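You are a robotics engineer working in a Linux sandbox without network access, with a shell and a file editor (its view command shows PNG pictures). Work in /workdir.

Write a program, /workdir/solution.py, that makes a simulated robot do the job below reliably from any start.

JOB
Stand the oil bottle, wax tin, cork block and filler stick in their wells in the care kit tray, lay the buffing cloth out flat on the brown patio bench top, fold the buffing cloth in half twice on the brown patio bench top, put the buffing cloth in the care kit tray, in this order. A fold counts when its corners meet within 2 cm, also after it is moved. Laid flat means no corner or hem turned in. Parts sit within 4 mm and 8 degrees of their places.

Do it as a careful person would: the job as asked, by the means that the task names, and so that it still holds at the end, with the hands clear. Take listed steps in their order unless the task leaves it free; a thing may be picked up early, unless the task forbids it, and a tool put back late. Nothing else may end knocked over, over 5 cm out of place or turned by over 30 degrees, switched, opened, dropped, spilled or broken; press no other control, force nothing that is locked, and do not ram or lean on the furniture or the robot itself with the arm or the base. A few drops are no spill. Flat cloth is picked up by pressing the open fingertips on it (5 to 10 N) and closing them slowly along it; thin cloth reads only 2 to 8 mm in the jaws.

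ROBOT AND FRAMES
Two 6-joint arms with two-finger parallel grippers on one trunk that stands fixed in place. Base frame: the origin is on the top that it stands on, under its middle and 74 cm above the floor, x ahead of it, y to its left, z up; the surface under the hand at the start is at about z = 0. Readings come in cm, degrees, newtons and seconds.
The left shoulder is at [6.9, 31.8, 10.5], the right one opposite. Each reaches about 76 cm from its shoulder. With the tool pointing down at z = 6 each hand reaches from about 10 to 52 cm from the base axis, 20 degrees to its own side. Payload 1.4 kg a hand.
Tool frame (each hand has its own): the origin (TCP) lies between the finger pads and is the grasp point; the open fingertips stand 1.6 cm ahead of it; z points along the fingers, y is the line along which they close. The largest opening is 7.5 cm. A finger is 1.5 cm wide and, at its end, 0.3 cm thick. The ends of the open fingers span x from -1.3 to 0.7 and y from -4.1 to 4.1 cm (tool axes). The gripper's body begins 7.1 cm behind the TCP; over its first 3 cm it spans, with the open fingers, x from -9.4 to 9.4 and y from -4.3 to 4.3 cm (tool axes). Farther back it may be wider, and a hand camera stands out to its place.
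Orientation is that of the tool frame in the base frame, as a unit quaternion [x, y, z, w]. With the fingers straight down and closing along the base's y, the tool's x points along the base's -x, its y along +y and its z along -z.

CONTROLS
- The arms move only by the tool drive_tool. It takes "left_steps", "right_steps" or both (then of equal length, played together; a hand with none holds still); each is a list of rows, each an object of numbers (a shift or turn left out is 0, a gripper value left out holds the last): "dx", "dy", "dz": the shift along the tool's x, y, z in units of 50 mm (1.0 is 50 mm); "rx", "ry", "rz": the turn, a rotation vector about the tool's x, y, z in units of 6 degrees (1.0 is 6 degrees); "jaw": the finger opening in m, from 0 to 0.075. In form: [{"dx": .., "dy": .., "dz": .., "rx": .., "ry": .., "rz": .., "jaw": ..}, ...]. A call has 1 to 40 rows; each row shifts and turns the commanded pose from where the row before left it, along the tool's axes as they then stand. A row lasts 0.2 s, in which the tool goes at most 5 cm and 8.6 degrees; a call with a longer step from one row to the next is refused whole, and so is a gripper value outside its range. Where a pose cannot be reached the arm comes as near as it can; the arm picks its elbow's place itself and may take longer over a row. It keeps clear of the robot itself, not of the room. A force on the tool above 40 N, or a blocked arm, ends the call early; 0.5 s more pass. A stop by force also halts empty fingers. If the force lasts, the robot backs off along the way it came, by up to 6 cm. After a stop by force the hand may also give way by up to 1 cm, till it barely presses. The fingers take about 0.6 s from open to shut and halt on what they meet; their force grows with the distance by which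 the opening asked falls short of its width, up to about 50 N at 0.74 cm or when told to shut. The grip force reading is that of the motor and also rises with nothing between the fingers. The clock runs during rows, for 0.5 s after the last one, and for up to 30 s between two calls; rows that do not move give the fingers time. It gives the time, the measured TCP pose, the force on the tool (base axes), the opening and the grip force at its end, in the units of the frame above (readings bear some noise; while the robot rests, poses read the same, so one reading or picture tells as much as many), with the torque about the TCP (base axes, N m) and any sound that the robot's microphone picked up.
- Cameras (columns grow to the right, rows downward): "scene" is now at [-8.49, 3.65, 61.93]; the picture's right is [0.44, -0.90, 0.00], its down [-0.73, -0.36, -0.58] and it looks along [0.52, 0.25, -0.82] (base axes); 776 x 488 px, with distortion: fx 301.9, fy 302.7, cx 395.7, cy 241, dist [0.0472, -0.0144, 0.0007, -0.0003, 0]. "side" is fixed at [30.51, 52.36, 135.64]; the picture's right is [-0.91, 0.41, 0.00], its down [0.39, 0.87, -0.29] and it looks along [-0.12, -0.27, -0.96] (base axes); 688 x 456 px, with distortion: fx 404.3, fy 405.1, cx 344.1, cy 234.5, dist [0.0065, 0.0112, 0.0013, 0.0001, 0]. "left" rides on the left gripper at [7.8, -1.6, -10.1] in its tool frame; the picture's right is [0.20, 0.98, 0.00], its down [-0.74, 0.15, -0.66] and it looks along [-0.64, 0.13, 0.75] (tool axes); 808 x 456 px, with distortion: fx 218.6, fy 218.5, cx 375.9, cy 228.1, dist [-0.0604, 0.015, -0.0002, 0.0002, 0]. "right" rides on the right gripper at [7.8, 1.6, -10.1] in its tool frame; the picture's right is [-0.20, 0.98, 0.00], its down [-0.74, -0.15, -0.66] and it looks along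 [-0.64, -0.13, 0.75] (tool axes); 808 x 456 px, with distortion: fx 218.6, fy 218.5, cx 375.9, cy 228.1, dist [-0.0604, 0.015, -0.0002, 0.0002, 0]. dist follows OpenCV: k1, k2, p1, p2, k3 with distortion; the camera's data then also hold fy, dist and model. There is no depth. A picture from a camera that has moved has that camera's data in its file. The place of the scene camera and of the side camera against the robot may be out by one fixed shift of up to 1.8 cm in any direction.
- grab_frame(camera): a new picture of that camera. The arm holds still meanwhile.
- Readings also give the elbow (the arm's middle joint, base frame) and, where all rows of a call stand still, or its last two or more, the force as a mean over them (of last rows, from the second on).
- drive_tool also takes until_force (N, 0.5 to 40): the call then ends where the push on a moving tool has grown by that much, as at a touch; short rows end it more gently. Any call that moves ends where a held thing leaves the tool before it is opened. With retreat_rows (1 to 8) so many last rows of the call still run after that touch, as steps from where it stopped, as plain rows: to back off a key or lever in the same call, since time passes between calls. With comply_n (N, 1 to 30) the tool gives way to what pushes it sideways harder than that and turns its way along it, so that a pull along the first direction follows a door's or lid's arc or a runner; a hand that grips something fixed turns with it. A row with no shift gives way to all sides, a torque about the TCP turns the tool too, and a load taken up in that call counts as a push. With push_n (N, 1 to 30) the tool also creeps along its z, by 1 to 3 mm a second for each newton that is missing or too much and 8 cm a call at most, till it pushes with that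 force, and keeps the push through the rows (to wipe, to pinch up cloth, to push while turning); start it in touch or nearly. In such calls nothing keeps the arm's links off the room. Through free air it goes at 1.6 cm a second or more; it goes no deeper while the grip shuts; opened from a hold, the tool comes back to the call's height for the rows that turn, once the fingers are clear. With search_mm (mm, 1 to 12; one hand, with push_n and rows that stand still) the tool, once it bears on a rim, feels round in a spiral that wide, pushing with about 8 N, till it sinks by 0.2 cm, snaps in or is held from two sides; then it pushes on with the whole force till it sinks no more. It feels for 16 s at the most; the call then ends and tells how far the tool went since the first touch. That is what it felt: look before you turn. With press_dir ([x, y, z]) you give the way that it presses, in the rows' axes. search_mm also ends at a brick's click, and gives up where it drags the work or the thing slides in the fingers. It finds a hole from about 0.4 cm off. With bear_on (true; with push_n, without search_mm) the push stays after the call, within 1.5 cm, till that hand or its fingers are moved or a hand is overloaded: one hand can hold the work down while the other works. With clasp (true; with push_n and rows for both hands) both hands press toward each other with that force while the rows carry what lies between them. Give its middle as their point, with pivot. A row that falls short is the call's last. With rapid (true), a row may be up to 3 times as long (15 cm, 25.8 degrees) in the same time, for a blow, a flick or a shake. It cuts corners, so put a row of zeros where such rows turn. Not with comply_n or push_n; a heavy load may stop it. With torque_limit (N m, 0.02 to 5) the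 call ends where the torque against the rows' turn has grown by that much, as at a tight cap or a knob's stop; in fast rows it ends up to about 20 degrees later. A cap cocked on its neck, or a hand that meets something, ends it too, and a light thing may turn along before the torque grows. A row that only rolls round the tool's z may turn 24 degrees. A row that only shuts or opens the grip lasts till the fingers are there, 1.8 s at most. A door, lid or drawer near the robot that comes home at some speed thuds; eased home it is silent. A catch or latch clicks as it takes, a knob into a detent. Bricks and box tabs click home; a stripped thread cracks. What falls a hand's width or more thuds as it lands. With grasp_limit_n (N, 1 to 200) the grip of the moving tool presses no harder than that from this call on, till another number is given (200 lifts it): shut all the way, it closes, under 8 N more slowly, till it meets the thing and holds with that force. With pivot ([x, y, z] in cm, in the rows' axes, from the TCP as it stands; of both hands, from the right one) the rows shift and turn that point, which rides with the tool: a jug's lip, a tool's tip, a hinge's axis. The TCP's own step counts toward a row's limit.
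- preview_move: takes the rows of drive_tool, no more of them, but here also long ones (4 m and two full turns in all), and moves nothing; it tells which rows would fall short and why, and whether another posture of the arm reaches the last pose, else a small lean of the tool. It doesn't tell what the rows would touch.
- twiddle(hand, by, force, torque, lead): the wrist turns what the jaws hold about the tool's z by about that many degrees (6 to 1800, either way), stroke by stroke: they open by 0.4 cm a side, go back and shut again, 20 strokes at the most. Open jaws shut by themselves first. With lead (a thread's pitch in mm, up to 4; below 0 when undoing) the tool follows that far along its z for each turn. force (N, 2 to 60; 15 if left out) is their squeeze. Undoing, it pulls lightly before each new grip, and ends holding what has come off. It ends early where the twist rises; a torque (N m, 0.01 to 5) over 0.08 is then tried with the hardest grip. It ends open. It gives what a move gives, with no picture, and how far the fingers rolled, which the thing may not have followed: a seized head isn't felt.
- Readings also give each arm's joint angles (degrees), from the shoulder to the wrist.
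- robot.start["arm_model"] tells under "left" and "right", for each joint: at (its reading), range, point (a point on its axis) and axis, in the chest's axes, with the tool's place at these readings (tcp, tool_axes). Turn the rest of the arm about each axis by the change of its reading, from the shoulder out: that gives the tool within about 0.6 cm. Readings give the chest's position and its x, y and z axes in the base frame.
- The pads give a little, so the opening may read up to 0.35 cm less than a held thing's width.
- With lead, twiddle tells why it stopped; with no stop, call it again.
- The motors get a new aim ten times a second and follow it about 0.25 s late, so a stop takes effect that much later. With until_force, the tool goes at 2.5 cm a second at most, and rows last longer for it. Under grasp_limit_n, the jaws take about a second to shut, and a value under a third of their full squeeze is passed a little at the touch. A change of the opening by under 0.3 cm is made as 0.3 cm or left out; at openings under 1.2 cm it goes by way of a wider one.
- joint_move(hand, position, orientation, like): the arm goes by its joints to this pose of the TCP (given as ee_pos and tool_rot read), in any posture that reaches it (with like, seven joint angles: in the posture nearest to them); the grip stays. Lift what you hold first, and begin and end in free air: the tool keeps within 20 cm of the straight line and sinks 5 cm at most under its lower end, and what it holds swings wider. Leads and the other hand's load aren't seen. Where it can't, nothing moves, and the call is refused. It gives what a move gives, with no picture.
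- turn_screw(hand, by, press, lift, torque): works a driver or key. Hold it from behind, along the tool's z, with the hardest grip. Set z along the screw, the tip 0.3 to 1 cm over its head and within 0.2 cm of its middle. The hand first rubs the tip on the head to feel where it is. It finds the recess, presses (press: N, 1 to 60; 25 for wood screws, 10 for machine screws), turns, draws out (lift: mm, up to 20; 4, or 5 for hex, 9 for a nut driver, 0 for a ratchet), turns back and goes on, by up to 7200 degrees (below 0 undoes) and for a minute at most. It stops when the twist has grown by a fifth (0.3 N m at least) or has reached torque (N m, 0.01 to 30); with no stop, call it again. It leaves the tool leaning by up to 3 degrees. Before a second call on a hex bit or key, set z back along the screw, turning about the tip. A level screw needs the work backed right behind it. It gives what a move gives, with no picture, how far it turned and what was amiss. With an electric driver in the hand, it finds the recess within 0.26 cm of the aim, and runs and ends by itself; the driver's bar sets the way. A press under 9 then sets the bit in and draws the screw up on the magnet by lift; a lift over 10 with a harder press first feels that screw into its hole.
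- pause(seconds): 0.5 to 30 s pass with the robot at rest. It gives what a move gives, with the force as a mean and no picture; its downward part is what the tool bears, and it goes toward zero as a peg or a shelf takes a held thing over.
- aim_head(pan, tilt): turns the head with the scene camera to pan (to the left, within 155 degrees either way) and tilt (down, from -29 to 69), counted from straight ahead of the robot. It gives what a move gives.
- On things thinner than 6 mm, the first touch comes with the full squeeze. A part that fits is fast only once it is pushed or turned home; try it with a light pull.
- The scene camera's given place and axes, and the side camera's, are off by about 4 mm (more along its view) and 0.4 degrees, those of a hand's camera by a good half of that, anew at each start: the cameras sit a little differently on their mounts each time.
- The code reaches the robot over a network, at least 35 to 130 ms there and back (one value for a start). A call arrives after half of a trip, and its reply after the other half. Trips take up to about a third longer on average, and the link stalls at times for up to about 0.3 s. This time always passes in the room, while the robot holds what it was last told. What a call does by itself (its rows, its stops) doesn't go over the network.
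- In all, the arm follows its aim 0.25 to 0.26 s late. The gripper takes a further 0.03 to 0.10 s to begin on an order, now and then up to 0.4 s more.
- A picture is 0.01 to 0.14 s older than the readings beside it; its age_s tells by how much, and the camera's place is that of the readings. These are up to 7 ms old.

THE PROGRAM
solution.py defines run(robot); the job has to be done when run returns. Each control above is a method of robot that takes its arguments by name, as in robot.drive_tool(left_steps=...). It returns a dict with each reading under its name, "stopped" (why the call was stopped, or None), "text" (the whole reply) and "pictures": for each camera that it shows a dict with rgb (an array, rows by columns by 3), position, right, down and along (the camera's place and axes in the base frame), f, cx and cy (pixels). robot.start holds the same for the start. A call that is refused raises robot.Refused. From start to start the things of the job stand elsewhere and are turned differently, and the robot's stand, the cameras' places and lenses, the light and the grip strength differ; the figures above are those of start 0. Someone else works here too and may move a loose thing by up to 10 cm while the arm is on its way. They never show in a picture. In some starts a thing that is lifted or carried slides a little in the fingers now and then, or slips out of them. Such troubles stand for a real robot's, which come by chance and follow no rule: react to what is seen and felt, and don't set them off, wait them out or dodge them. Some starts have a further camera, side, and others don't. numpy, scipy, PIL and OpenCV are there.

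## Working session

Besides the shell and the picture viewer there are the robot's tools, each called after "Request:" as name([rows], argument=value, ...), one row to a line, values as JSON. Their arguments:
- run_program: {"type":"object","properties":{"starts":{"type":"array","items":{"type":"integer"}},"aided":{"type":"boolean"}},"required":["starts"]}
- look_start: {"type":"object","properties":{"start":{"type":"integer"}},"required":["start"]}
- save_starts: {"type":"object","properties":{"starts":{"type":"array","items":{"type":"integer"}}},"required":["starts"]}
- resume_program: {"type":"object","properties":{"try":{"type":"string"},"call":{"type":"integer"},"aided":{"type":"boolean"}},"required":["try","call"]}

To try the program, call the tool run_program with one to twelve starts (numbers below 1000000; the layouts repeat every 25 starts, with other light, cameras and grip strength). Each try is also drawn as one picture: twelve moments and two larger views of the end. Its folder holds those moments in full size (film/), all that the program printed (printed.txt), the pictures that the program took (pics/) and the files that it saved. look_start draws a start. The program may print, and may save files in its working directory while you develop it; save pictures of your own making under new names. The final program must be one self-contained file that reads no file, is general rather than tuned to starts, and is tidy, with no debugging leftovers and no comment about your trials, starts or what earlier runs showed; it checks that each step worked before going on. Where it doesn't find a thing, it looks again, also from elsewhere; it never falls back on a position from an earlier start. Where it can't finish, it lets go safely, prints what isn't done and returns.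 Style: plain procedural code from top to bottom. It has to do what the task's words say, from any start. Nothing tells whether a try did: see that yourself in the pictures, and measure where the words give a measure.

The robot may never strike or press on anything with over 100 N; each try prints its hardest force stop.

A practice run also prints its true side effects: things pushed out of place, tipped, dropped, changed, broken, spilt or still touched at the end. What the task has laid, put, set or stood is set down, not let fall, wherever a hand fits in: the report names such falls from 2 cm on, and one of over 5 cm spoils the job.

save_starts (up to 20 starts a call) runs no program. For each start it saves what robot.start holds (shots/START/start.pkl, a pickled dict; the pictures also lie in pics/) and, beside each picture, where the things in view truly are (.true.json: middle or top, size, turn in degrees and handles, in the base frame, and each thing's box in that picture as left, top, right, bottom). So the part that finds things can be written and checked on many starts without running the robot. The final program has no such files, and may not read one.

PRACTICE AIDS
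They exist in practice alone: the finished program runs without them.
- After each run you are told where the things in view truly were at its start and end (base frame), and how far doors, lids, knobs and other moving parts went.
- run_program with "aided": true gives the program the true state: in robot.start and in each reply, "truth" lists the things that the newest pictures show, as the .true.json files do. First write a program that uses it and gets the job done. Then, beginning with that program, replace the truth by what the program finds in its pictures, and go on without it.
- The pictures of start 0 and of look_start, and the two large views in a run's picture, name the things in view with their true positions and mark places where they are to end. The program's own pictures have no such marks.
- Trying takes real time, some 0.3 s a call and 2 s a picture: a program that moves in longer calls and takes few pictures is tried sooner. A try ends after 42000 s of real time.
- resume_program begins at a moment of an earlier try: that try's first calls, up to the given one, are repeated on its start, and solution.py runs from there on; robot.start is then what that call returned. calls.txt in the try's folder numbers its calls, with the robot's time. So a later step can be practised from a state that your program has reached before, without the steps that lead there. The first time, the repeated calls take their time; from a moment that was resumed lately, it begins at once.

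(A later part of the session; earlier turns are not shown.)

```bash
cd /workdir; ls dev/src; wc -l dev/src/*.py
```

```text
00_head.py
10_geometry.py
20_hand.py
30_tray.py
40_motion.py
50_looking.py
60_part_sight.py
62_parts.py
64_stand.py
70_cloth.py
72_pinch.py
74_flatten.py
76_fold.py
   65 dev/src/00_head.py
  247 dev/src/10_geometry.py
   76 dev/src/20_hand.py
  157 dev/src/30_tray.py
  257 dev/src/40_motion.py
  114 dev/src/50_looking.py
  172 dev/src/60_part_sight.py
   90 dev/src/62_parts.py
  213 dev/src/64_stand.py
  117 dev/src/70_cloth.py
  150 dev/src/72_pinch.py
  129 dev/src/74_flatten.py
   61 dev/src/76_fold.py
 1848 total
```

```bash
cd /workdir; cat dev/src/00_head.py dev/src/10_geometry.py dev/src/20_hand.py
```

```text
"""Stock the care kit tray: stand four parts in their wells, then flatten, fold and stow the cloth.

Lengths are in cm and angles in degrees, in the robot's base frame unless said otherwise.
"""
import itertools
import math
from types import SimpleNamespace

import cv2
import numpy as np
from scipy.optimize import least_squares
from scipy.spatial.transform import Rotation

HANDS = ("left", "right")
UP = np.array([0.0, 0.0, 1.0])
DOWN = np.diag([-1.0, 1.0, -1.0])

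# The arms: pan, shoulder, elbow, wrist pitch, wrist side and roll.
ARM_BASE = {"left": np.array([6.0, 30.0, 10.5]), "right": np.array([6.0, -30.0, 10.5])}
SHOULDER_OUT, UPPER_ARM, WRIST_LINK = 2.0, 26.4, 7.4
FOREARM = np.array([24.5, 0.0, 6.0])
TOOL_OFFSET = np.array([4.4, 0.0, 16.63])
FINGERTIP = np.array([0.1, 0.0, 1.6])
JOINT_LOW = np.array([-148.0, -88.0, -68.0, -178.0, -88.0, -118.0])
JOINT_HIGH = np.array([148.0, 118.0, 57.0, -2.0, 88.0, 118.0])
FRICTION_LAG = np.array([0.37, 1.12, 0.86, 0.78, 0.7, 0.74])
STIFFNESS = np.array([80.0, 80.0, 80.0, 10.0, 10.0, 10.0])
# How far out an arm may be: its joints' zeros, its base's place, and its camera's place and aim.
ERROR_SPREAD = np.array([1.5, 1.5, 2.0, 2.5, 2.5, 4.0] + [2.0] * 3 + [0.15] * 3 + [0.3] * 3)
# Tool poses from which a hand's camera sees the tray: offset from the tray, pitch, side tilt and roll.
CALIBRATION_VIEWS = {
    "left": (((0, 4, 20), 22, 0, 0), ((12, -4, 19), 27, 0, 0), ((8, 8, 19), 22, 0, -40),
             ((-2, -12, 20), 25, 0, 50), ((-6, 0, 18), 15, 20, 0)),
    "right": (((0, -14, 22), 35, 0, 0), ((-10, -14, 20), 22, 0, 0), ((-12, -8, 22), 30, 0, -40),
              ((6, -20, 20), 27, 0, 50), ((6, -24, 24), 35, 30, 40)),
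}

# The tray, in its own frame: the origin is under its middle, x points to the rack with the wells.
TRAY_HALF, TRAY_HEIGHT, TRAY_FLOOR, RACK_TOP = (16.5, 12.8), 3.6, 0.6, 2.3
BAY_CENTRE, BAY_HALF = np.array([-3.93, 0.0]), (11.94, 12.17)
RACK_CENTRE, RACK_HALF = np.array([12.2, 0.0]), (3.67, 12.17)
TRAY_WALLS = (((-16.19, 0), (0.31, 12.8)), ((8.27, 0), (0.26, 12.8)), ((16.19, 0), (0.31, 12.8)),
              ((0, -12.49), (16.5, 0.31)), ((0, 12.49), (16.5, 0.31)))

# Colours against the bench's, as logarithms (brightness when lit from above, red over green, green over blue),
# and how loosely they hold: steel mirrors what is round it.
AMBER, BROWN, BLACK = (-0.1, 0.2, 0.3, 1), (-0.1, 0.02, 0.13, 1), (-0.35, -0.25, -0.25, 1)
STEEL, YELLOW, CORK = (0.15, -0.22, -0.12, 2.2), (0.31, -0.07, 0.7, 1), (0.25, -0.03, 0.11, 1)
GREY, GREEN, ORANGE = (0.5, -0.19, -0.17, 1), (0.1, -0.3, -0.16, 1), (0.24, 0.02, 0.16, 1)
SHADE = np.array([-0.75, 0.07, 0.06])
# The parts in the order of the job. A size is a radius or two half sides; grip is how far above the foot
# the fingers end; sure is the score from which a sighting counts.
# A profile runs from the foot to the top's middle: share of the size, height, colour from there on.
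PARTS = (
    SimpleNamespace(name="oil bottle", size=(1.95,), height=10.4, grip=4.0, sure=0.95, well=(2.08,), seat=np.array([12.28, -8.85]),
                    profile=((1, 0, BROWN), (1, 7.25, AMBER), (0.59, 8.55, BLACK), (0.59, 10.4, BLACK), (0, 10.4, None))),
    SimpleNamespace(name="wax tin", size=(2.7,), height=3.8, grip=2.05, sure=1.0, well=(2.83,), seat=np.array([12.28, -2.23]),
                    profile=((1, 0, STEEL), (1, 3.8, None), (0.91, 3.8, YELLOW), (0, 3.8, None))),
    SimpleNamespace(name="cork block", size=(2.8, 1.8), height=3.8, grip=2.05, sure=1.25, well=(2.95, 1.95), seat=np.array([12.28, 5.02]),
                    profile=((1, 0, CORK), (1, 3.8, CORK), (0, 3.8, None))),
    SimpleNamespace(name="filler stick", size=(0.9,), height=6.8, grip=4.3, sure=1.05, well=(1.03,), seat=np.array([12.28, 9.84]),
                    profile=((1, 0, GREY), (1, 2.0, GREEN), (1, 4.35, ORANGE), (1, 6.8, ORANGE), (0, 6.8, None))),
)
GRIP_FORCE, GRIP_SLACK, RELEASE_SLACK = 40.0, 2.4, 1.0
CLOTH_SIDE, PINCH_OPENING = 35.0, 4.0
# --------------------------------------------------------------------------- geometry


def rot(vector):
    """Rotation matrix of a rotation vector in degrees."""
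    return cv2.Rodrigues(np.radians(np.asarray(vector, float)))[0]


def rotvec(matrix):
    """Rotation vector, in degrees, of a rotation matrix."""
    return np.degrees(cv2.Rodrigues(np.ascontiguousarray(matrix, float))[0].ravel())


def rot_x(angle):
    c, s = math.cos(math.radians(angle)), math.sin(math.radians(angle))
    return np.array([[1, 0, 0], [0, c, -s], [0, s, c]])


def rot_y(angle):
    c, s = math.cos(math.radians(angle)), math.sin(math.radians(angle))
    return np.array([[c, 0, s], [0, 1, 0], [-s, 0, c]])


def rot_z(angle):
    c, s = math.cos(math.radians(angle)), math.sin(math.radians(angle))
    return np.array([[c, -s, 0], [s, c, 0], [0, 0, 1]])


def attitude(yaw, pitch=0.0):
    """Tool axes with level jaws, the fingers tipped from straight down towards the heading yaw."""
    return rot_z(yaw) @ rot_y(-pitch) @ DOWN


def norm(vector):
    return float(np.linalg.norm(vector))


def unit(vector):
    return np.asarray(vector, float) / max(norm(vector), 1e-9)


def heading(vector):
    return math.degrees(math.atan2(vector[1], vector[0]))


def direction(angle):
    return np.array([math.cos(math.radians(angle)), math.sin(math.radians(angle))])


def wrap(angle, period=360.0):
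    return (angle + period / 2) % period - period / 2


def at_height(point, z):
    return np.array([point[0], point[1], z], float)


def compose(a, b):
    """Poses are pairs of position and axes; this is pose b, given in frame a, in a's parent frame."""
    return a[0] + a[1] @ b[0], a[1] @ b[1]


def invert(pose):
    return -pose[1].T @ pose[0], pose[1].T


def nudge(pose, change):
    """The pose shifted by change[:3] and turned by change[3:], both in the parent's axes."""
    return pose[0] + change[:3], rot(change[3:6]) @ pose[1]


def blend(a, b, share):
    return a[0] + (b[0] - a[0]) * share, a[1] @ rot(rotvec(a[1].T @ b[1]) * share)


def place_points(pose, points):
    return np.asarray(points) @ pose[1].T + pose[0]


def grid_points(xs, ys, cell, z=0.0):
    """A level grid of points; x grows with the rows and y with the columns."""
    x, y = np.mgrid[xs[0]:xs[1] + cell / 2:cell, ys[0]:ys[1] + cell / 2:cell]
    return np.stack([x, y, np.full(x.shape, float(z))], -1)


# --------------------------------------------------------------------------- arm model


def tip_pose(point, axes):
    """The tool's pose with the fingertips at a point."""
    return np.asarray(point, float) - axes @ FINGERTIP, axes


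def tip_of(pose):
    return pose[0] + pose[1] @ FINGERTIP


def chain(hand, q):
    """Elbow, wrist and tool pose for the joint angles (all zero: upper arm upright, tool down)."""
    axes = rot_z(q[0])
    point = ARM_BASE[hand] + axes[:, 0] * SHOULDER_OUT
    axes = axes @ rot_y(q[1])
    elbow = point + axes[:, 2] * UPPER_ARM
    axes = axes @ rot_y(q[2])
    wrist = elbow + axes @ FOREARM
    axes = axes @ rot_y(q[3])
    point = wrist - axes[:, 2] * WRIST_LINK
    axes = axes @ rot_x(q[4]) @ rot_z(q[5]) @ DOWN
    return elbow, wrist, (point + axes @ TOOL_OFFSET, axes)


def forward(hand, q):
    return chain(hand, q)[2]


def inverse(hand, pose):
    """Joint angles for a tool pose, or None beyond the arm's length."""
    point = pose[0] - pose[1] @ TOOL_OFFSET - ARM_BASE[hand]
    pan = heading(point)
    m = rot_z(-pan) @ pose[1] @ DOWN
    pitch = math.atan2(m[0, 2], m[2, 2])
    out = math.hypot(point[0], point[1]) - SHOULDER_OUT + WRIST_LINK * math.sin(pitch)
    up = point[2] + WRIST_LINK * math.cos(pitch)
    fore = math.hypot(FOREARM[0], FOREARM[2])
    cosine = (out ** 2 + up ** 2 - UPPER_ARM ** 2 - fore ** 2) / (2 * UPPER_ARM * fore)
    if abs(cosine) > 1:
        return None
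    bend = math.acos(cosine)
    shoulder = math.atan2(out, up) - math.atan2(fore * math.sin(bend), UPPER_ARM + fore * cosine)
    elbow = bend - math.atan2(FOREARM[0], FOREARM[2])
    side, roll = -math.asin(max(-1.0, min(1.0, m[1, 2]))), math.atan2(m[1, 0], m[1, 1])
    return np.r_[pan, np.degrees([shoulder, elbow, pitch - shoulder - elbow, side, roll])]


def true_pose(job, hand, q, errors=None):
    """Where the tool really is at these joint readings, by the calibration."""
    errors = job.errors[hand] if errors is None else errors
    position, axes = forward(hand, q + errors[:6])
    return position + errors[6:9], axes


def camera_pose(job, hand, q, errors=None):
    errors = job.errors[hand] if errors is None else errors
    return compose(true_pose(job, hand, q, errors), nudge(job.mount[hand], errors[9:15]))


def joint_low(height):
    """The joints' lower limits for a tool at this height; high up, the arm mustn't be quite stretched."""
    return JOINT_LOW + (0, 0, np.clip((height - 14) / 2.5, 0, 12), 0, 0, 0)


def joints_for(job, hand, pose, margin=2.5):
    """The joint readings at which the tool really has this pose, or None if it can't get there."""
    q = inverse(hand, (pose[0] - job.errors[hand][6:9], pose[1]))
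    if q is None:
        return None
    q = q - job.errors[hand][:6]
    return q if np.all(q > joint_low(pose[0][2]) + margin) and np.all(q < JOINT_HIGH - margin) else None


# --------------------------------------------------------------------------- cameras


def given_pose(picture):
    u, _, v = np.linalg.svd(np.array([picture["right"], picture["down"], picture["along"]]).T)
    return np.array(picture["position"], float), u @ v


def make_view(picture):
    """A picture with its lens and its camera's pose."""
    return SimpleNamespace(
        rgb=np.ascontiguousarray(picture["rgb"]), pose=given_pose(picture), given=given_pose(picture),
        focal=np.array([picture["f"], picture.get("fy", picture["f"])]),
        centre=np.array([picture["cx"], picture["cy"]]),
        dist=np.array(picture.get("dist", np.zeros(5)), float), hidden=np.zeros(picture["rgb"].shape[:2], bool))


def project(view, points, pose=None):
    """Pixel positions of points; those behind the camera land far outside the picture."""
    position, axes = pose or view.pose
    local = (np.asarray(points, float) - position) @ axes
    depth = np.maximum(local[..., 2], 1e-3)
    x, y = local[..., 0] / depth, local[..., 1] / depth
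    k1, k2, p1, p2, k3 = view.dist
    r2 = np.minimum(x * x + y * y, 4 if k2 < 0 else 9)
    gain = 1 + r2 * (k1 + r2 * (k2 + r2 * k3))
    u = x * gain + 2 * p1 * x * y + p2 * (r2 + 2 * x * x)
    v = y * gain + 2 * p2 * x * y + p1 * (r2 + 2 * y * y)
    return np.stack([u, v], -1) * view.focal + view.centre


def rays(view, pixels):
    pixels = np.asarray(pixels, float)
    matrix = np.array([[view.focal[0], 0, view.centre[0]], [0, view.focal[1], view.centre[1]], [0, 0, 1]])
    flat = cv2.undistortPointsIter(pixels.reshape(-1, 1, 2), matrix, view.dist, None, None, (3, 30, 1e-5))
    return np.concatenate([flat.reshape(pixels.shape), np.ones(pixels.shape[:-1] + (1,))], -1) @ view.pose[1].T


def on_plane(view, pixels, z):
    """The points at height z that the pixels show."""
    ray = rays(view, pixels)
    return view.pose[0] + ray * ((z - view.pose[0][2]) / np.minimum(ray[..., 2], -1e-3))[..., None]


def sample(image, pixels, outside=0.0):
    """Interpolated values of a float image at an array of pixel positions."""
    pixels = np.asarray(pixels, np.float32)
    count = pixels.size // 2
    flat = np.zeros((count // 1024 + 1, 1024, 2), np.float32)
    flat.reshape(-1, 2)[:count] = np.clip(pixels.reshape(-1, 2), -1e4, 1e4)
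    values = cv2.remap(image, flat, None, cv2.INTER_LINEAR, borderValue=(outside,) * 3)
    return values.reshape(-1, *image.shape[2:])[:count].reshape(pixels.shape[:-1] + image.shape[2:])


def visible(view, pixels):
    """Which pixels lie in the picture and aren't behind the robot's own hand."""
    return sample(view.hidden.astype(np.float32), pixels, 1.0) < 0.01


def smooth(view, sigma):
    return cv2.GaussianBlur(view.rgb.astype(np.float32), (0, 0), sigma)


def find_edges(view, image, points, tangents, normals, signs, reach):
    """Search across each model edge for the step in the image that it should make.

    The image rises along the normal where the sign is 1 and falls where it is -1; with several
    channels, the strongest step of any kind counts. Gives the indices of the edges that were found,
    their pixels and the unit normals in the picture.
    """
    pixels = project(view, points)
    along = project(view, points + 0.02 * tangents) - pixels
    across = np.c_[-along[:, 1], along[:, 0]] / (np.linalg.norm(along, axis=1)[:, None] + 1e-12)
    across *= np.sign(((project(view, points + 0.02 * normals) - pixels) * across).sum(1))[:, None]
    usable = np.flatnonzero((signs != 0) & visible(view, pixels + 3 * across) & visible(view, pixels - 3 * across))
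    offsets = np.arange(-reach - 0.5, reach + 0.51, 0.25)
    profile = sample(image, pixels[usable, None] + offsets[:, None] * across[usable, None])
    slope = profile[:, 4:] - profile[:, :-4]
    slope = np.linalg.norm(slope, axis=2) if slope.ndim == 3 else slope * signs[usable, None]
    offsets = offsets[2:-2]
    best = np.argmax(slope * np.exp(-0.5 * (offsets / reach) ** 2), axis=1)
    inner, row = np.clip(best, 1, len(offsets) - 2), np.arange(len(usable))
    before, peak, after = slope[row, inner - 1], slope[row, inner], slope[row, inner + 1]
    shift = offsets[inner] + 0.25 * np.clip((before - after) / (2 * (before - 2 * peak + after) - 1e-6), -1, 1)
    good = (best == inner) & (peak > 2)
    found = usable[good]
    return found, pixels[found] + shift[good, None] * across[found], across[found]
# --------------------------------------------------------------------------- the hand's shape


def box_corners(xs, ys, zs):
    return np.array([(x, y, z) for x in xs for y in ys for z in zs], float)


def finger_corners(side, opening):
    """The corners of a finger in the tool's frame: four at its tip, then four at its root."""
    inner = side * opening / 2
    return np.r_[box_corners((-1.2, 0.6), (inner, inner + side * 0.35), (1.6,)),
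                 box_corners((-6.2, 1.8), (inner, inner + side * 2.1), (-6.6,))]


def hide_hand(view, mount, opening):
    """Mark the pixels that show the camera's own gripper."""
    body = box_corners((-9.4, 1.2), (-6.0, 6.0), (-7.1, -9.0))
    mask = np.zeros(view.hidden.shape, np.uint8)
    for corners in (finger_corners(1, opening), finger_corners(-1, opening), body):
        cv2.fillConvexPoly(mask, cv2.convexHull(project(view, corners, mount).astype(np.int32)), 1)
    view.hidden = cv2.dilate(mask, np.ones((17, 17))) > 0
    view.hidden[int(project(view, body, mount)[:, 1].min()) + 40:] = True


def hand_points(job, hand, opening):
    """Points all over the fingers, what they hold, the gripper's body and its camera, in the tool's frame."""
    points = [job.load[hand], box_corners(np.linspace(-9.4, 1.2, 7), np.linspace(-4.8, 4.8, 7), (-7.1, -10.0, -13.0)),
              box_corners((-8.0, -4.4, -0.8), (-3.5, 0.0, 3.5), (-16.0, -19.0)),
              job.mount[hand][0] + box_corners(*[(-1.7, 0.0, 1.7)] * 3)]
    for side in (-1, 1):
        tip, root = finger_corners(side, opening).reshape(2, 4, 3)
        for share in np.linspace(0, 1, 8):
            level = tip + (root - tip) * share
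            points += [level, (level[:2] + level[2:]) / 2]
    return np.concatenate(points)


def distance_to(thing, points):
    """How far points are from a thing: a cylinder or a box, with its pose at the middle of its foot."""
    local = (points - thing.pose[0]) @ thing.pose[1]
    if len(thing.size) == 1:
        beyond = np.stack([np.linalg.norm(local[..., :2], axis=-1) - thing.size[0],
                           np.abs(local[..., 2] - thing.height / 2) - thing.height / 2], -1)
    else:
        beyond = np.abs(local) - (*thing.size, thing.height)
    return np.linalg.norm(np.maximum(beyond, 0), axis=-1) + np.minimum(beyond.max(-1), 0)


def obstacles(job):
    """The camera's pole, the arms' feet, the tray's walls and the parts as far as they are known, these with a berth."""
    things = [SimpleNamespace(pose=(at_height(centre, 0), np.eye(3)), size=(radius,), height=height) for centre, radius, height in (
        ((0, 0), 2.5, 70.0), ((0, 0), 5.0, 14.0), (ARM_BASE["left"], 5.4, 17.0), (ARM_BASE["right"], 5.4, 17.0))]
    things += [SimpleNamespace(pose=compose(job.tray, (at_height(centre, 0), np.eye(3))), size=half, height=TRAY_HEIGHT)
               for centre, half in TRAY_WALLS if job.tray]
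    return things + [SimpleNamespace(pose=job.places[part.name], size=np.add(part.size, 0.4), height=part.height + 0.5)
                     for part in PARTS if part.name in job.places]


def clearance(job, hand, poses, opening):
    """The least distance between the hand and the things around, for each of these poses."""
    points = hand_points(job, hand, opening)
    may_touch = (points[:, 2] > -3) & (np.arange(len(points)) >= len(job.load[hand]))
    points = np.array([place_points(pose, points) for pose in poses])
    return np.min([points[:, ~may_touch, 2].min(1)] + [distance_to(thing, points).min(1) for thing in obstacles(job)], axis=0)


def arm_gap(job, q):
    """The room between the two arms at these joint angles."""
    clouds = []
    for hand in HANDS:
        elbow, wrist, pose = chain(hand, q[hand])
        spine = np.r_[np.linspace(elbow, wrist, 7), np.linspace(wrist, place_points(pose, (-4.4, 0, -11)), 5)]
        ends = place_points(pose, [job.mount[hand][0], (0, 0, 0), (-2, 0, -4)])
        clouds.append((np.r_[spine, ends], np.r_[[5.0] * 9, [6.5] * 3, 3.0, 3.0, 4.5]))
    (a, radii_a), (b, radii_b) = clouds
    return (np.linalg.norm(a[:, None] - b, axis=-1) - radii_a[:, None] - radii_b).min()
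```

```bash
cd /workdir; cat dev/src/40_motion.py dev/src/50_looking.py
```

```text
# --------------------------------------------------------------------------- moving


class Trouble(Exception):
    """A step didn't go as planned; its text says how."""


def read_pose(reading, hand):
    return np.array(reading[hand + "_ee_pos"], float), Rotation.from_quat(reading[hand + "_tool_rot"]).as_matrix()


def note(job, reading):
    """Keep the readings of a reply."""
    job.reading = reading
    for hand, side in zip(HANDS, (-1, 1)):
        j = reading[hand + "_joint angles"]
        job.q[hand] = np.array([side * j[0], j[1], j[3] - 90, j[4] - 90, -side * (j[5] - 90), -side * j[6]])


def tool(job, hand):
    return true_pose(job, hand, job.q[hand])


def width(job, hand):
    return job.reading[hand + "_width"]


def reachable(job, hand, pose):
    return joints_for(job, hand, pose) is not None


def row_between(a, b):
    shift, turn = a[1].T @ (b[0] - a[0]) / 5, rotvec(a[1].T @ b[1]) / 6
    return dict(zip(("dx", "dy", "dz", "rx", "ry", "rz"), np.r_[shift, turn].tolist()))


def steps_between(a, b, step, turn):
    return max(norm(b[0] - a[0]) / step, norm(rotvec(a[1].T @ b[1])) / turn)


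def drive(job, rows, **options):
    """Play rows; a call that is stopped or falls short leaves the arms commanded to where they are."""
    note(job, job.robot.drive_tool(**{hand + "_steps": steps for hand, steps in rows.items()}, **options))
    problem = job.reading["stopped"] or next((line for line in job.reading["text"].splitlines() if "out of reach" in line), None)
    if problem:
        job.command.update({hand: read_pose(job.reading, hand) for hand in rows})
        raise Trouble(problem)


def send(job, commands, jaws=None, **options):
    """Play equally long lists of commanded poses, splitting the steps that are too long for a row.

    jaws gives a hand's opening, or a list of openings for its steps.
    """
    rows = {hand: [] for hand in commands}
    openings = {hand: np.atleast_1d(opening) for hand, opening in (jaws or {}).items()}
    for k, poses in enumerate(zip(*commands.values())):
        pieces = 1 + int(max(steps_between(job.command[hand], pose, 4.8, 8.3) for hand, pose in zip(commands, poses)))
        for hand, pose in zip(commands, poses):
            between = [blend(job.command[hand], pose, piece / pieces) for piece in range(pieces + 1)]
            rows[hand] += [row_between(a, b) for a, b in zip(between, between[1:])]
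            job.command[hand] = pose
            if k < len(openings.get(hand, ())):
                rows[hand][-pieces]["jaw"] = min(float(openings[hand][k]), 7.5) / 100
    for first in range(0, len(next(iter(rows.values()))), 40):
        drive(job, {hand: rows[hand][first:first + 40] for hand in rows}, **options)


def give(hand, q, force):
    """How far the soft joints give way when the fingertips bear down with a force."""
    tips = [tip_of(forward(hand, q + 0.1 * step))[2] for step in np.r_[np.zeros((1, 6)), np.eye(6)]]
    return np.degrees(force * np.degrees((np.array(tips[1:]) - tips[0]) / 0.1) / 100 / STIFFNESS)


def keeps_apart(job, paths):
    """Whether the arms stay clear of each other along these paths, or at least come no nearer than they are."""
    least = min(0.8, arm_gap(job, job.q) - 0.3)
    return all(arm_gap(job, {**job.q, **dict(zip(paths, step))}) > least for step in zip(*paths.values()))


def follow(job, paths, jaws=None, forces=None, **options):
    """Take the joints through equally long paths, each command leading by the joint's friction.

    forces tells for each hand and step how hard the fingertips are to bear down.
    """
    if not keeps_apart(job, paths):
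        raise Trouble("the arms would meet")
    commands = {}
    for hand, path in paths.items():
        previous, commanded = job.q[hand], inverse(hand, job.command[hand])
        lead = 0 if commanded is None else np.clip(commanded - previous, -FRICTION_LAG, FRICTION_LAG)
        commands[hand] = []
        for k, q in enumerate(path):
            aim = q - give(hand, q, forces[hand][k]) if forces else q
            moves = np.abs(aim - previous) > 0.04
            lead, previous = np.where(moves, np.sign(aim - previous) * FRICTION_LAG, lead), np.where(moves, aim, previous)
            commands[hand].append(forward(hand, aim + lead))
    send(job, commands, jaws, **options)


def learn_drift(job, hand, q, share=0.25):
    """After a free move to these joint angles, correct what the arm is believed to be commanded to."""
    wanted, reached = forward(hand, q), forward(hand, job.q[hand])
    miss = np.r_[reached[0] - wanted[0], rotvec(reached[1] @ wanted[1].T)]
    job.command[hand] = nudge(job.command[hand], miss * max(share, 0.8 * (norm(miss[:3]) > 0.6)))
    return norm(miss[:3])


def eased(length):
    """Shares of a way of so many full steps, with shorter steps at both ends."""
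    speeds = np.r_[0.35, 0.7, np.ones(max(0, math.ceil(length - 1.8))), 0.6, 0.3] if length > 1 else np.ones(2)
    return np.cumsum(speeds) / speeds.sum()


def must_reach(job, hand, pose):
    q = joints_for(job, hand, pose, -8)
    if q is None:
        raise Trouble(f"the {hand} hand can't reach {pose[0].round(1)}")
    return np.clip(q, JOINT_LOW, JOINT_HIGH)


def glide(job, routes, step=2.5, jaws=None):
    """Move the hands in straight lines through their routes' poses, in step with each other."""
    routes = {hand: [tool(job, hand), *route] for hand, route in routes.items()}
    legs = np.max([[steps_between(a, b, step, 6) + 1e-6 for a, b in zip(route, route[1:])] for route in routes.values()], axis=0)
    marks = np.interp(eased(legs.sum()) * legs.sum(), np.r_[0, np.cumsum(legs)], np.arange(len(legs) + 1))
    places = [(min(int(mark), len(legs) - 1), mark) for mark in marks]
    follow(job, {hand: [must_reach(job, hand, blend(route[leg], route[leg + 1], mark - leg)) for leg, mark in places]
                 for hand, route in routes.items()}, jaws)


def joint_paths(job, routes, step=3.5):
    """Paths that turn each joint evenly from one pose of a route to the next, in step with each other."""
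    stops = {hand: np.array([job.q[hand], *(must_reach(job, hand, pose) for pose in route)]) for hand, route in routes.items()}
    legs = 1e-6
    for hand, qs in stops.items():
        poses = [[forward(hand, q) for q in np.linspace(a, b, 5)] for a, b in zip(qs, qs[1:])]
        legs = np.maximum(legs, [4 * max(steps_between(a, b, step, 7) for a, b in zip(leg, leg[1:])) for leg in poses])
    marks = eased(legs.sum()) * legs.sum()
    return {hand: np.array([np.interp(marks, np.r_[0, np.cumsum(legs)], joint) for joint in qs.T]).T
            for hand, qs in stops.items()}


def raised(job, hand, pose, height):
    """The pose lifted straight up till the fingertips are at least at that height."""
    tip = tip_of(pose)
    return pose if tip[2] >= height else nearest_pose(job, hand, at_height(tip, height), pose[1], joints_for(job, hand, pose))


def spare_room(job, hand, path, opening):
    """By how much a path clears everything beyond the berth that is wanted; that is less near its two ends."""
    poses = [true_pose(job, hand, q) for q in (job.q[hand], *path)]
    tips, room = np.array([tip_of(pose) for pose in poses]), clearance(job, hand, poses, opening)
    spare = []
    for values, wanted in ((room, 2.5), (tips[:, 2], 6.0)):
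        allowed = [values[end] - 0.3 + 0.4 * np.linalg.norm(tips[:, :2] - tips[end, :2], axis=1) for end in (0, -1)]
        spare.append((values - np.minimum(wanted, np.min(allowed, axis=0))).min())
    return min(spare)


def travel(job, goals, jaws=None):
    """Take the hands to their goals through free air, going as high as it takes to clear everything."""
    options = []
    for height in (0, 8, 10.5, 13, 16, 20, 25, 30):
        paths = joint_paths(job, {hand: [raised(job, hand, pose, height * share) for pose, share in (
            (tool(job, hand), 0.5), (tool(job, hand), 1), (goal, 1), (goal, 0.5), (goal, 0))] for hand, goal in goals.items()})
        options.append((min(spare_room(job, hand, path, max(width(job, hand), (jaws or {}).get(hand, 0)))
                            for hand, path in paths.items()), paths))
        if options[-1][0] >= 0:
            break
    spare, paths = max(options, key=lambda option: option[0])
    if spare < -1.2:
        raise Trouble("there is no free way for the hand")
    if len(goals) == 2 and not keeps_apart(job, paths):
        for hand in HANDS if keeps_apart(job, {"left": paths["left"]}) else HANDS[::-1]:
            travel(job, {hand: goals[hand]}, jaws and {hand: jaws[hand]})
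        return
    follow(job, paths, jaws)
    if max(learn_drift(job, hand, path[-1]) for hand, path in paths.items()) > 3.5:
        raise Trouble("a hand didn't get to its place")


def carry(job, routes, axes=None, step=2.5):
    """Move the fingertips in straight lines through points, the tools keeping as near as they can to these axes."""
    poses = {hand: [] for hand in routes}
    for hand, route in routes.items():
        start, q = tool(job, hand), job.q[hand]
        points = np.array([tip_of(start), *route], float)
        for along in np.arange(1, 3 * len(route) + 1) / 3:
            tip = np.array([np.interp(along, np.arange(len(points)), values) for values in points.T])
            wanted = blend(start, (start[0], axes[hand]), min(1.0, along / min(2, len(route))))[1] if axes else start[1]
            poses[hand].append(nearest_pose(job, hand, tip, wanted, q))
            q = must_reach(job, hand, poses[hand][-1])
    follow(job, joint_paths(job, poses, step))


def come_to(job, goals, step=1.5):
    """Go straight to poses nearby, let the arms settle and learn how far they fall short."""
    glide(job, {hand: [pose] for hand, pose in goals.items()}, step)
    note(job, job.robot.pause(seconds=0.5))
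    for hand, pose in goals.items():
        learn_drift(job, hand, must_reach(job, hand, pose), 0.5)


def set_jaws(job, openings, **options):
    """Open or shut the fingers of still hands through these lists of openings."""
    drive(job, {hand: [{"jaw": min(opening, 7.5) / 100} for opening in steps] for hand, steps in openings.items()}, **options)


def bearing(hand, point):
    return heading(point[:2] - ARM_BASE[hand][:2])


def within_reach(job, hand, pose, margin=4.0):
    """The pose, with the tool tipped outward by as little as it takes for the arm to get there."""
    axis = -rot_z(bearing(hand, pose[0]))[:, 1]
    for tip in np.arange(0, 100, 1.5):
        tipped = pose[0], rot(axis * tip) @ pose[1]
        if joints_for(job, hand, tipped, margin) is not None:
            return tipped
    raise Trouble(f"the {hand} hand can't reach {pose[0].round(1)}")


def nearest_pose(job, hand, tip, axes, q=None):
    """The pose with the fingertips at a point whose axes come as near to these as the arm allows."""
    if joints_for(job, hand, tip_pose(tip, axes), 7) is not None:
        return tip_pose(tip, axes)
    low, high = joint_low(tip[2] + 1.6) + 7, JOINT_HIGH - 7
    q = np.array([bearing(hand, tip), 20, -10, -60, 0, 0]) if q is None else np.clip(q, low + 0.1, high - 0.1)

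    def misfit(q):
        pose = true_pose(job, hand, q)
        out = (pose[0] - pose[1] @ TOOL_OFFSET - ARM_BASE[hand])[:2] @ direction(q[0])
        return np.r_[(tip_of(pose) - tip) * 60, rotvec(pose[1] @ axes.T), 30 * max(0, 5 - out)]

    pose = true_pose(job, hand, least_squares(misfit, q, bounds=(low, high), max_nfev=40, ftol=1e-4).x)
    if norm(tip_of(pose) - tip) > 0.5:
        raise Trouble(f"the {hand} hand can't reach {np.round(tip, 1)}")
    return pose


def easy_pose(job, hand, point, roll=0.0, pitch=0.0):
    """The tool at a point, tipped outward by that pitch or as much more as it takes to get there."""
    point = np.asarray(point, float)
    return within_reach(job, hand, (point, rot_z(bearing(hand, point)) @ rot_y(-pitch) @ rot_z(roll) @ DOWN))


def rest_pose(job, hand, angle=None):
    """Raised and turned outward, clear of the work and of the scene camera's view of it."""
    angle = (55 if hand == "left" else -70) if angle is None else angle
    return easy_pose(job, hand, at_height(ARM_BASE[hand][:2] + 30 * direction(angle), 24), pitch=30)


def park(job, hands=HANDS):
    away = {hand: rest_pose(job, hand) for hand in hands if norm(rest_pose(job, hand)[0] - tool(job, hand)[0]) > 3}
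    if away:
        travel(job, away)
# --------------------------------------------------------------------------- looking and calibrating


def look(job, camera):
    """A new picture, with its camera's pose corrected by the calibration."""
    view = make_view(job.robot.grab_frame(camera=camera)["pictures"][camera])
    if camera in HANDS:
        q = inverse(camera, compose(view.given, invert(job.mount[camera])))
        view.q = job.q[camera] = job.q[camera] if q is None else q
        view.pose = camera_pose(job, camera, view.q)
        hide_hand(view, job.mount[camera], width(job, camera))
    else:
        view.pose = view.given[0] + job.scene_error[:3], view.given[1] @ rot(job.scene_error[3:])
    return view


def look_towards(job, point):
    """A picture of the scene camera with the head turned to a point."""
    offset = at_height(point, 0) - job.head
    aim = np.array([heading(offset), min(65.0, math.degrees(math.atan2(-offset[2], norm(offset[:2]))))])
    if norm(aim - job.reading["head pan, tilt"]) > 4:
        note(job, job.robot.aim_head(pan=float(aim[0]), tilt=float(aim[1])))
    return look(job, "scene")


def calibrate_scene(job, view):
    """Correct the scene camera's pose by a view of it that has been fitted to the tray."""
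    job.scene_error = np.r_[view.pose[0] - view.given[0], rotvec(view.given[1].T @ view.pose[1])]


def calibrate_arm(job, hand, match=None):
    """Fit the arm's errors to all its camera's sightings of the tray, this match being the newest."""
    if match:
        keep = slice(None, None, 1 + len(match.points) // 70)
        lens = SimpleNamespace(focal=match.view.focal, centre=match.view.centre, dist=match.view.dist)
        job.sightings[hand].append((lens, match.view.q, place_points(job.tray, match.points[keep]),
                                    match.pixels[keep], match.across[keep]))
    home = np.array([0.0, 26.0, -16.0, -10.0, 0.0, 0.0])

    def misfit(errors):
        drift = true_pose(job, hand, home, errors)[0] - forward(hand, home)[0]
        return np.concatenate([errors / ERROR_SPREAD, drift / job.drift_spread] + [
            ((project(lens, points, camera_pose(job, hand, q, errors)) - pixels) * across).sum(1) / 1.2
            for lens, q, points, pixels, across in job.sightings[hand]])

    job.errors[hand] = least_squares(misfit, job.errors[hand], loss="soft_l1", f_scale=2, max_nfev=12).x
    return true_pose(job, hand, home)[0] - forward(hand, home)[0]


def sight_tray(job, hand):
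    """Take a picture with a hand's camera and, if it shows the tray well, learn from it."""
    view = look(job, hand)
    expected = view.pose
    if not job.sightings[hand]:
        aim_at_rack(view, job.tray, 45, range(-9, 10, 3))
    match = fit_to_tray(view, job.tray)
    if match and len(match.points) > 150:
        calibrate_arm(job, hand, match)
    else:
        view.pose, match = expected, None
    return view, match


def calibrate(job):
    """Find the tray, and learn from views of it how far the arms' and cameras' readings are out."""
    for point in ((38, 8), (35, -25), (30, 40), (38, 8)):
        view = look_towards(job, point)
        job.tray = spot_tray(view)
        if job.tray:
            break
    else:
        raise Trouble("the tray isn't in sight")
    for hand in HANDS:
        for offset, pitch, side, roll in CALIBRATION_VIEWS[hand]:
            point = job.tray[0] + offset
            pose = point, rot_z(bearing(hand, point)) @ rot_y(-pitch) @ rot_x(side) @ rot_z(roll) @ DOWN
            if reachable(job, hand, pose):
                travel(job, {hand: pose})
                note(job, job.robot.pause(seconds=0.5))
                sight_tray(job, hand)
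        park(job, [hand])
        if len(job.sightings[hand]) < 3:
            raise Trouble(f"the {hand} hand's camera doesn't find the tray")
        if hand == "left":
            shift = at_height(calibrate_arm(job, hand), 0)
            job.tray, job.drift_spread = (job.tray[0] - shift, job.tray[1]), 0.25
            job.sightings[hand] = [(lens, q, points - shift, *rest) for lens, q, points, *rest in job.sightings[hand]]
            job.errors[hand][6:9] -= shift
            view.pose = view.pose[0] - shift, view.pose[1]
            fit_to_tray(view, job.tray, (0.4, 0.5), (4, 3, 2))
            calibrate_scene(job, view)


def begin(robot):
    """The job's state, as the start gives it."""
    start = robot.start
    job = SimpleNamespace(
        robot=robot, q={}, command={hand: read_pose(start, hand) for hand in HANDS}, tray=None, places={}, failed_spots=[],
        head=np.array(start["pictures"]["scene"]["position"], float), scene_error=np.zeros(6), drift_spread=3.0,
        errors={hand: np.zeros(15) for hand in HANDS}, sightings={hand: [] for hand in HANDS},
        load=dict.fromkeys(HANDS, np.zeros((0, 3))),
        mount={hand: compose(invert(read_pose(start, hand)), given_pose(start["pictures"][hand])) for hand in HANDS})
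    note(job, start)
    return job


def rise_clear(job):
    """Take both hands straight up, then to their rests."""
    routes = {}
    for hand in HANDS:
        position, axes = tool(job, hand)
        routes[hand] = [within_reach(job, hand, (position + rise * UP, axes)) for rise in (2, 5, 8, 12)]
    glide(job, routes)
    follow(job, joint_paths(job, {hand: [rest_pose(job, hand)] for hand in HANDS}))
```

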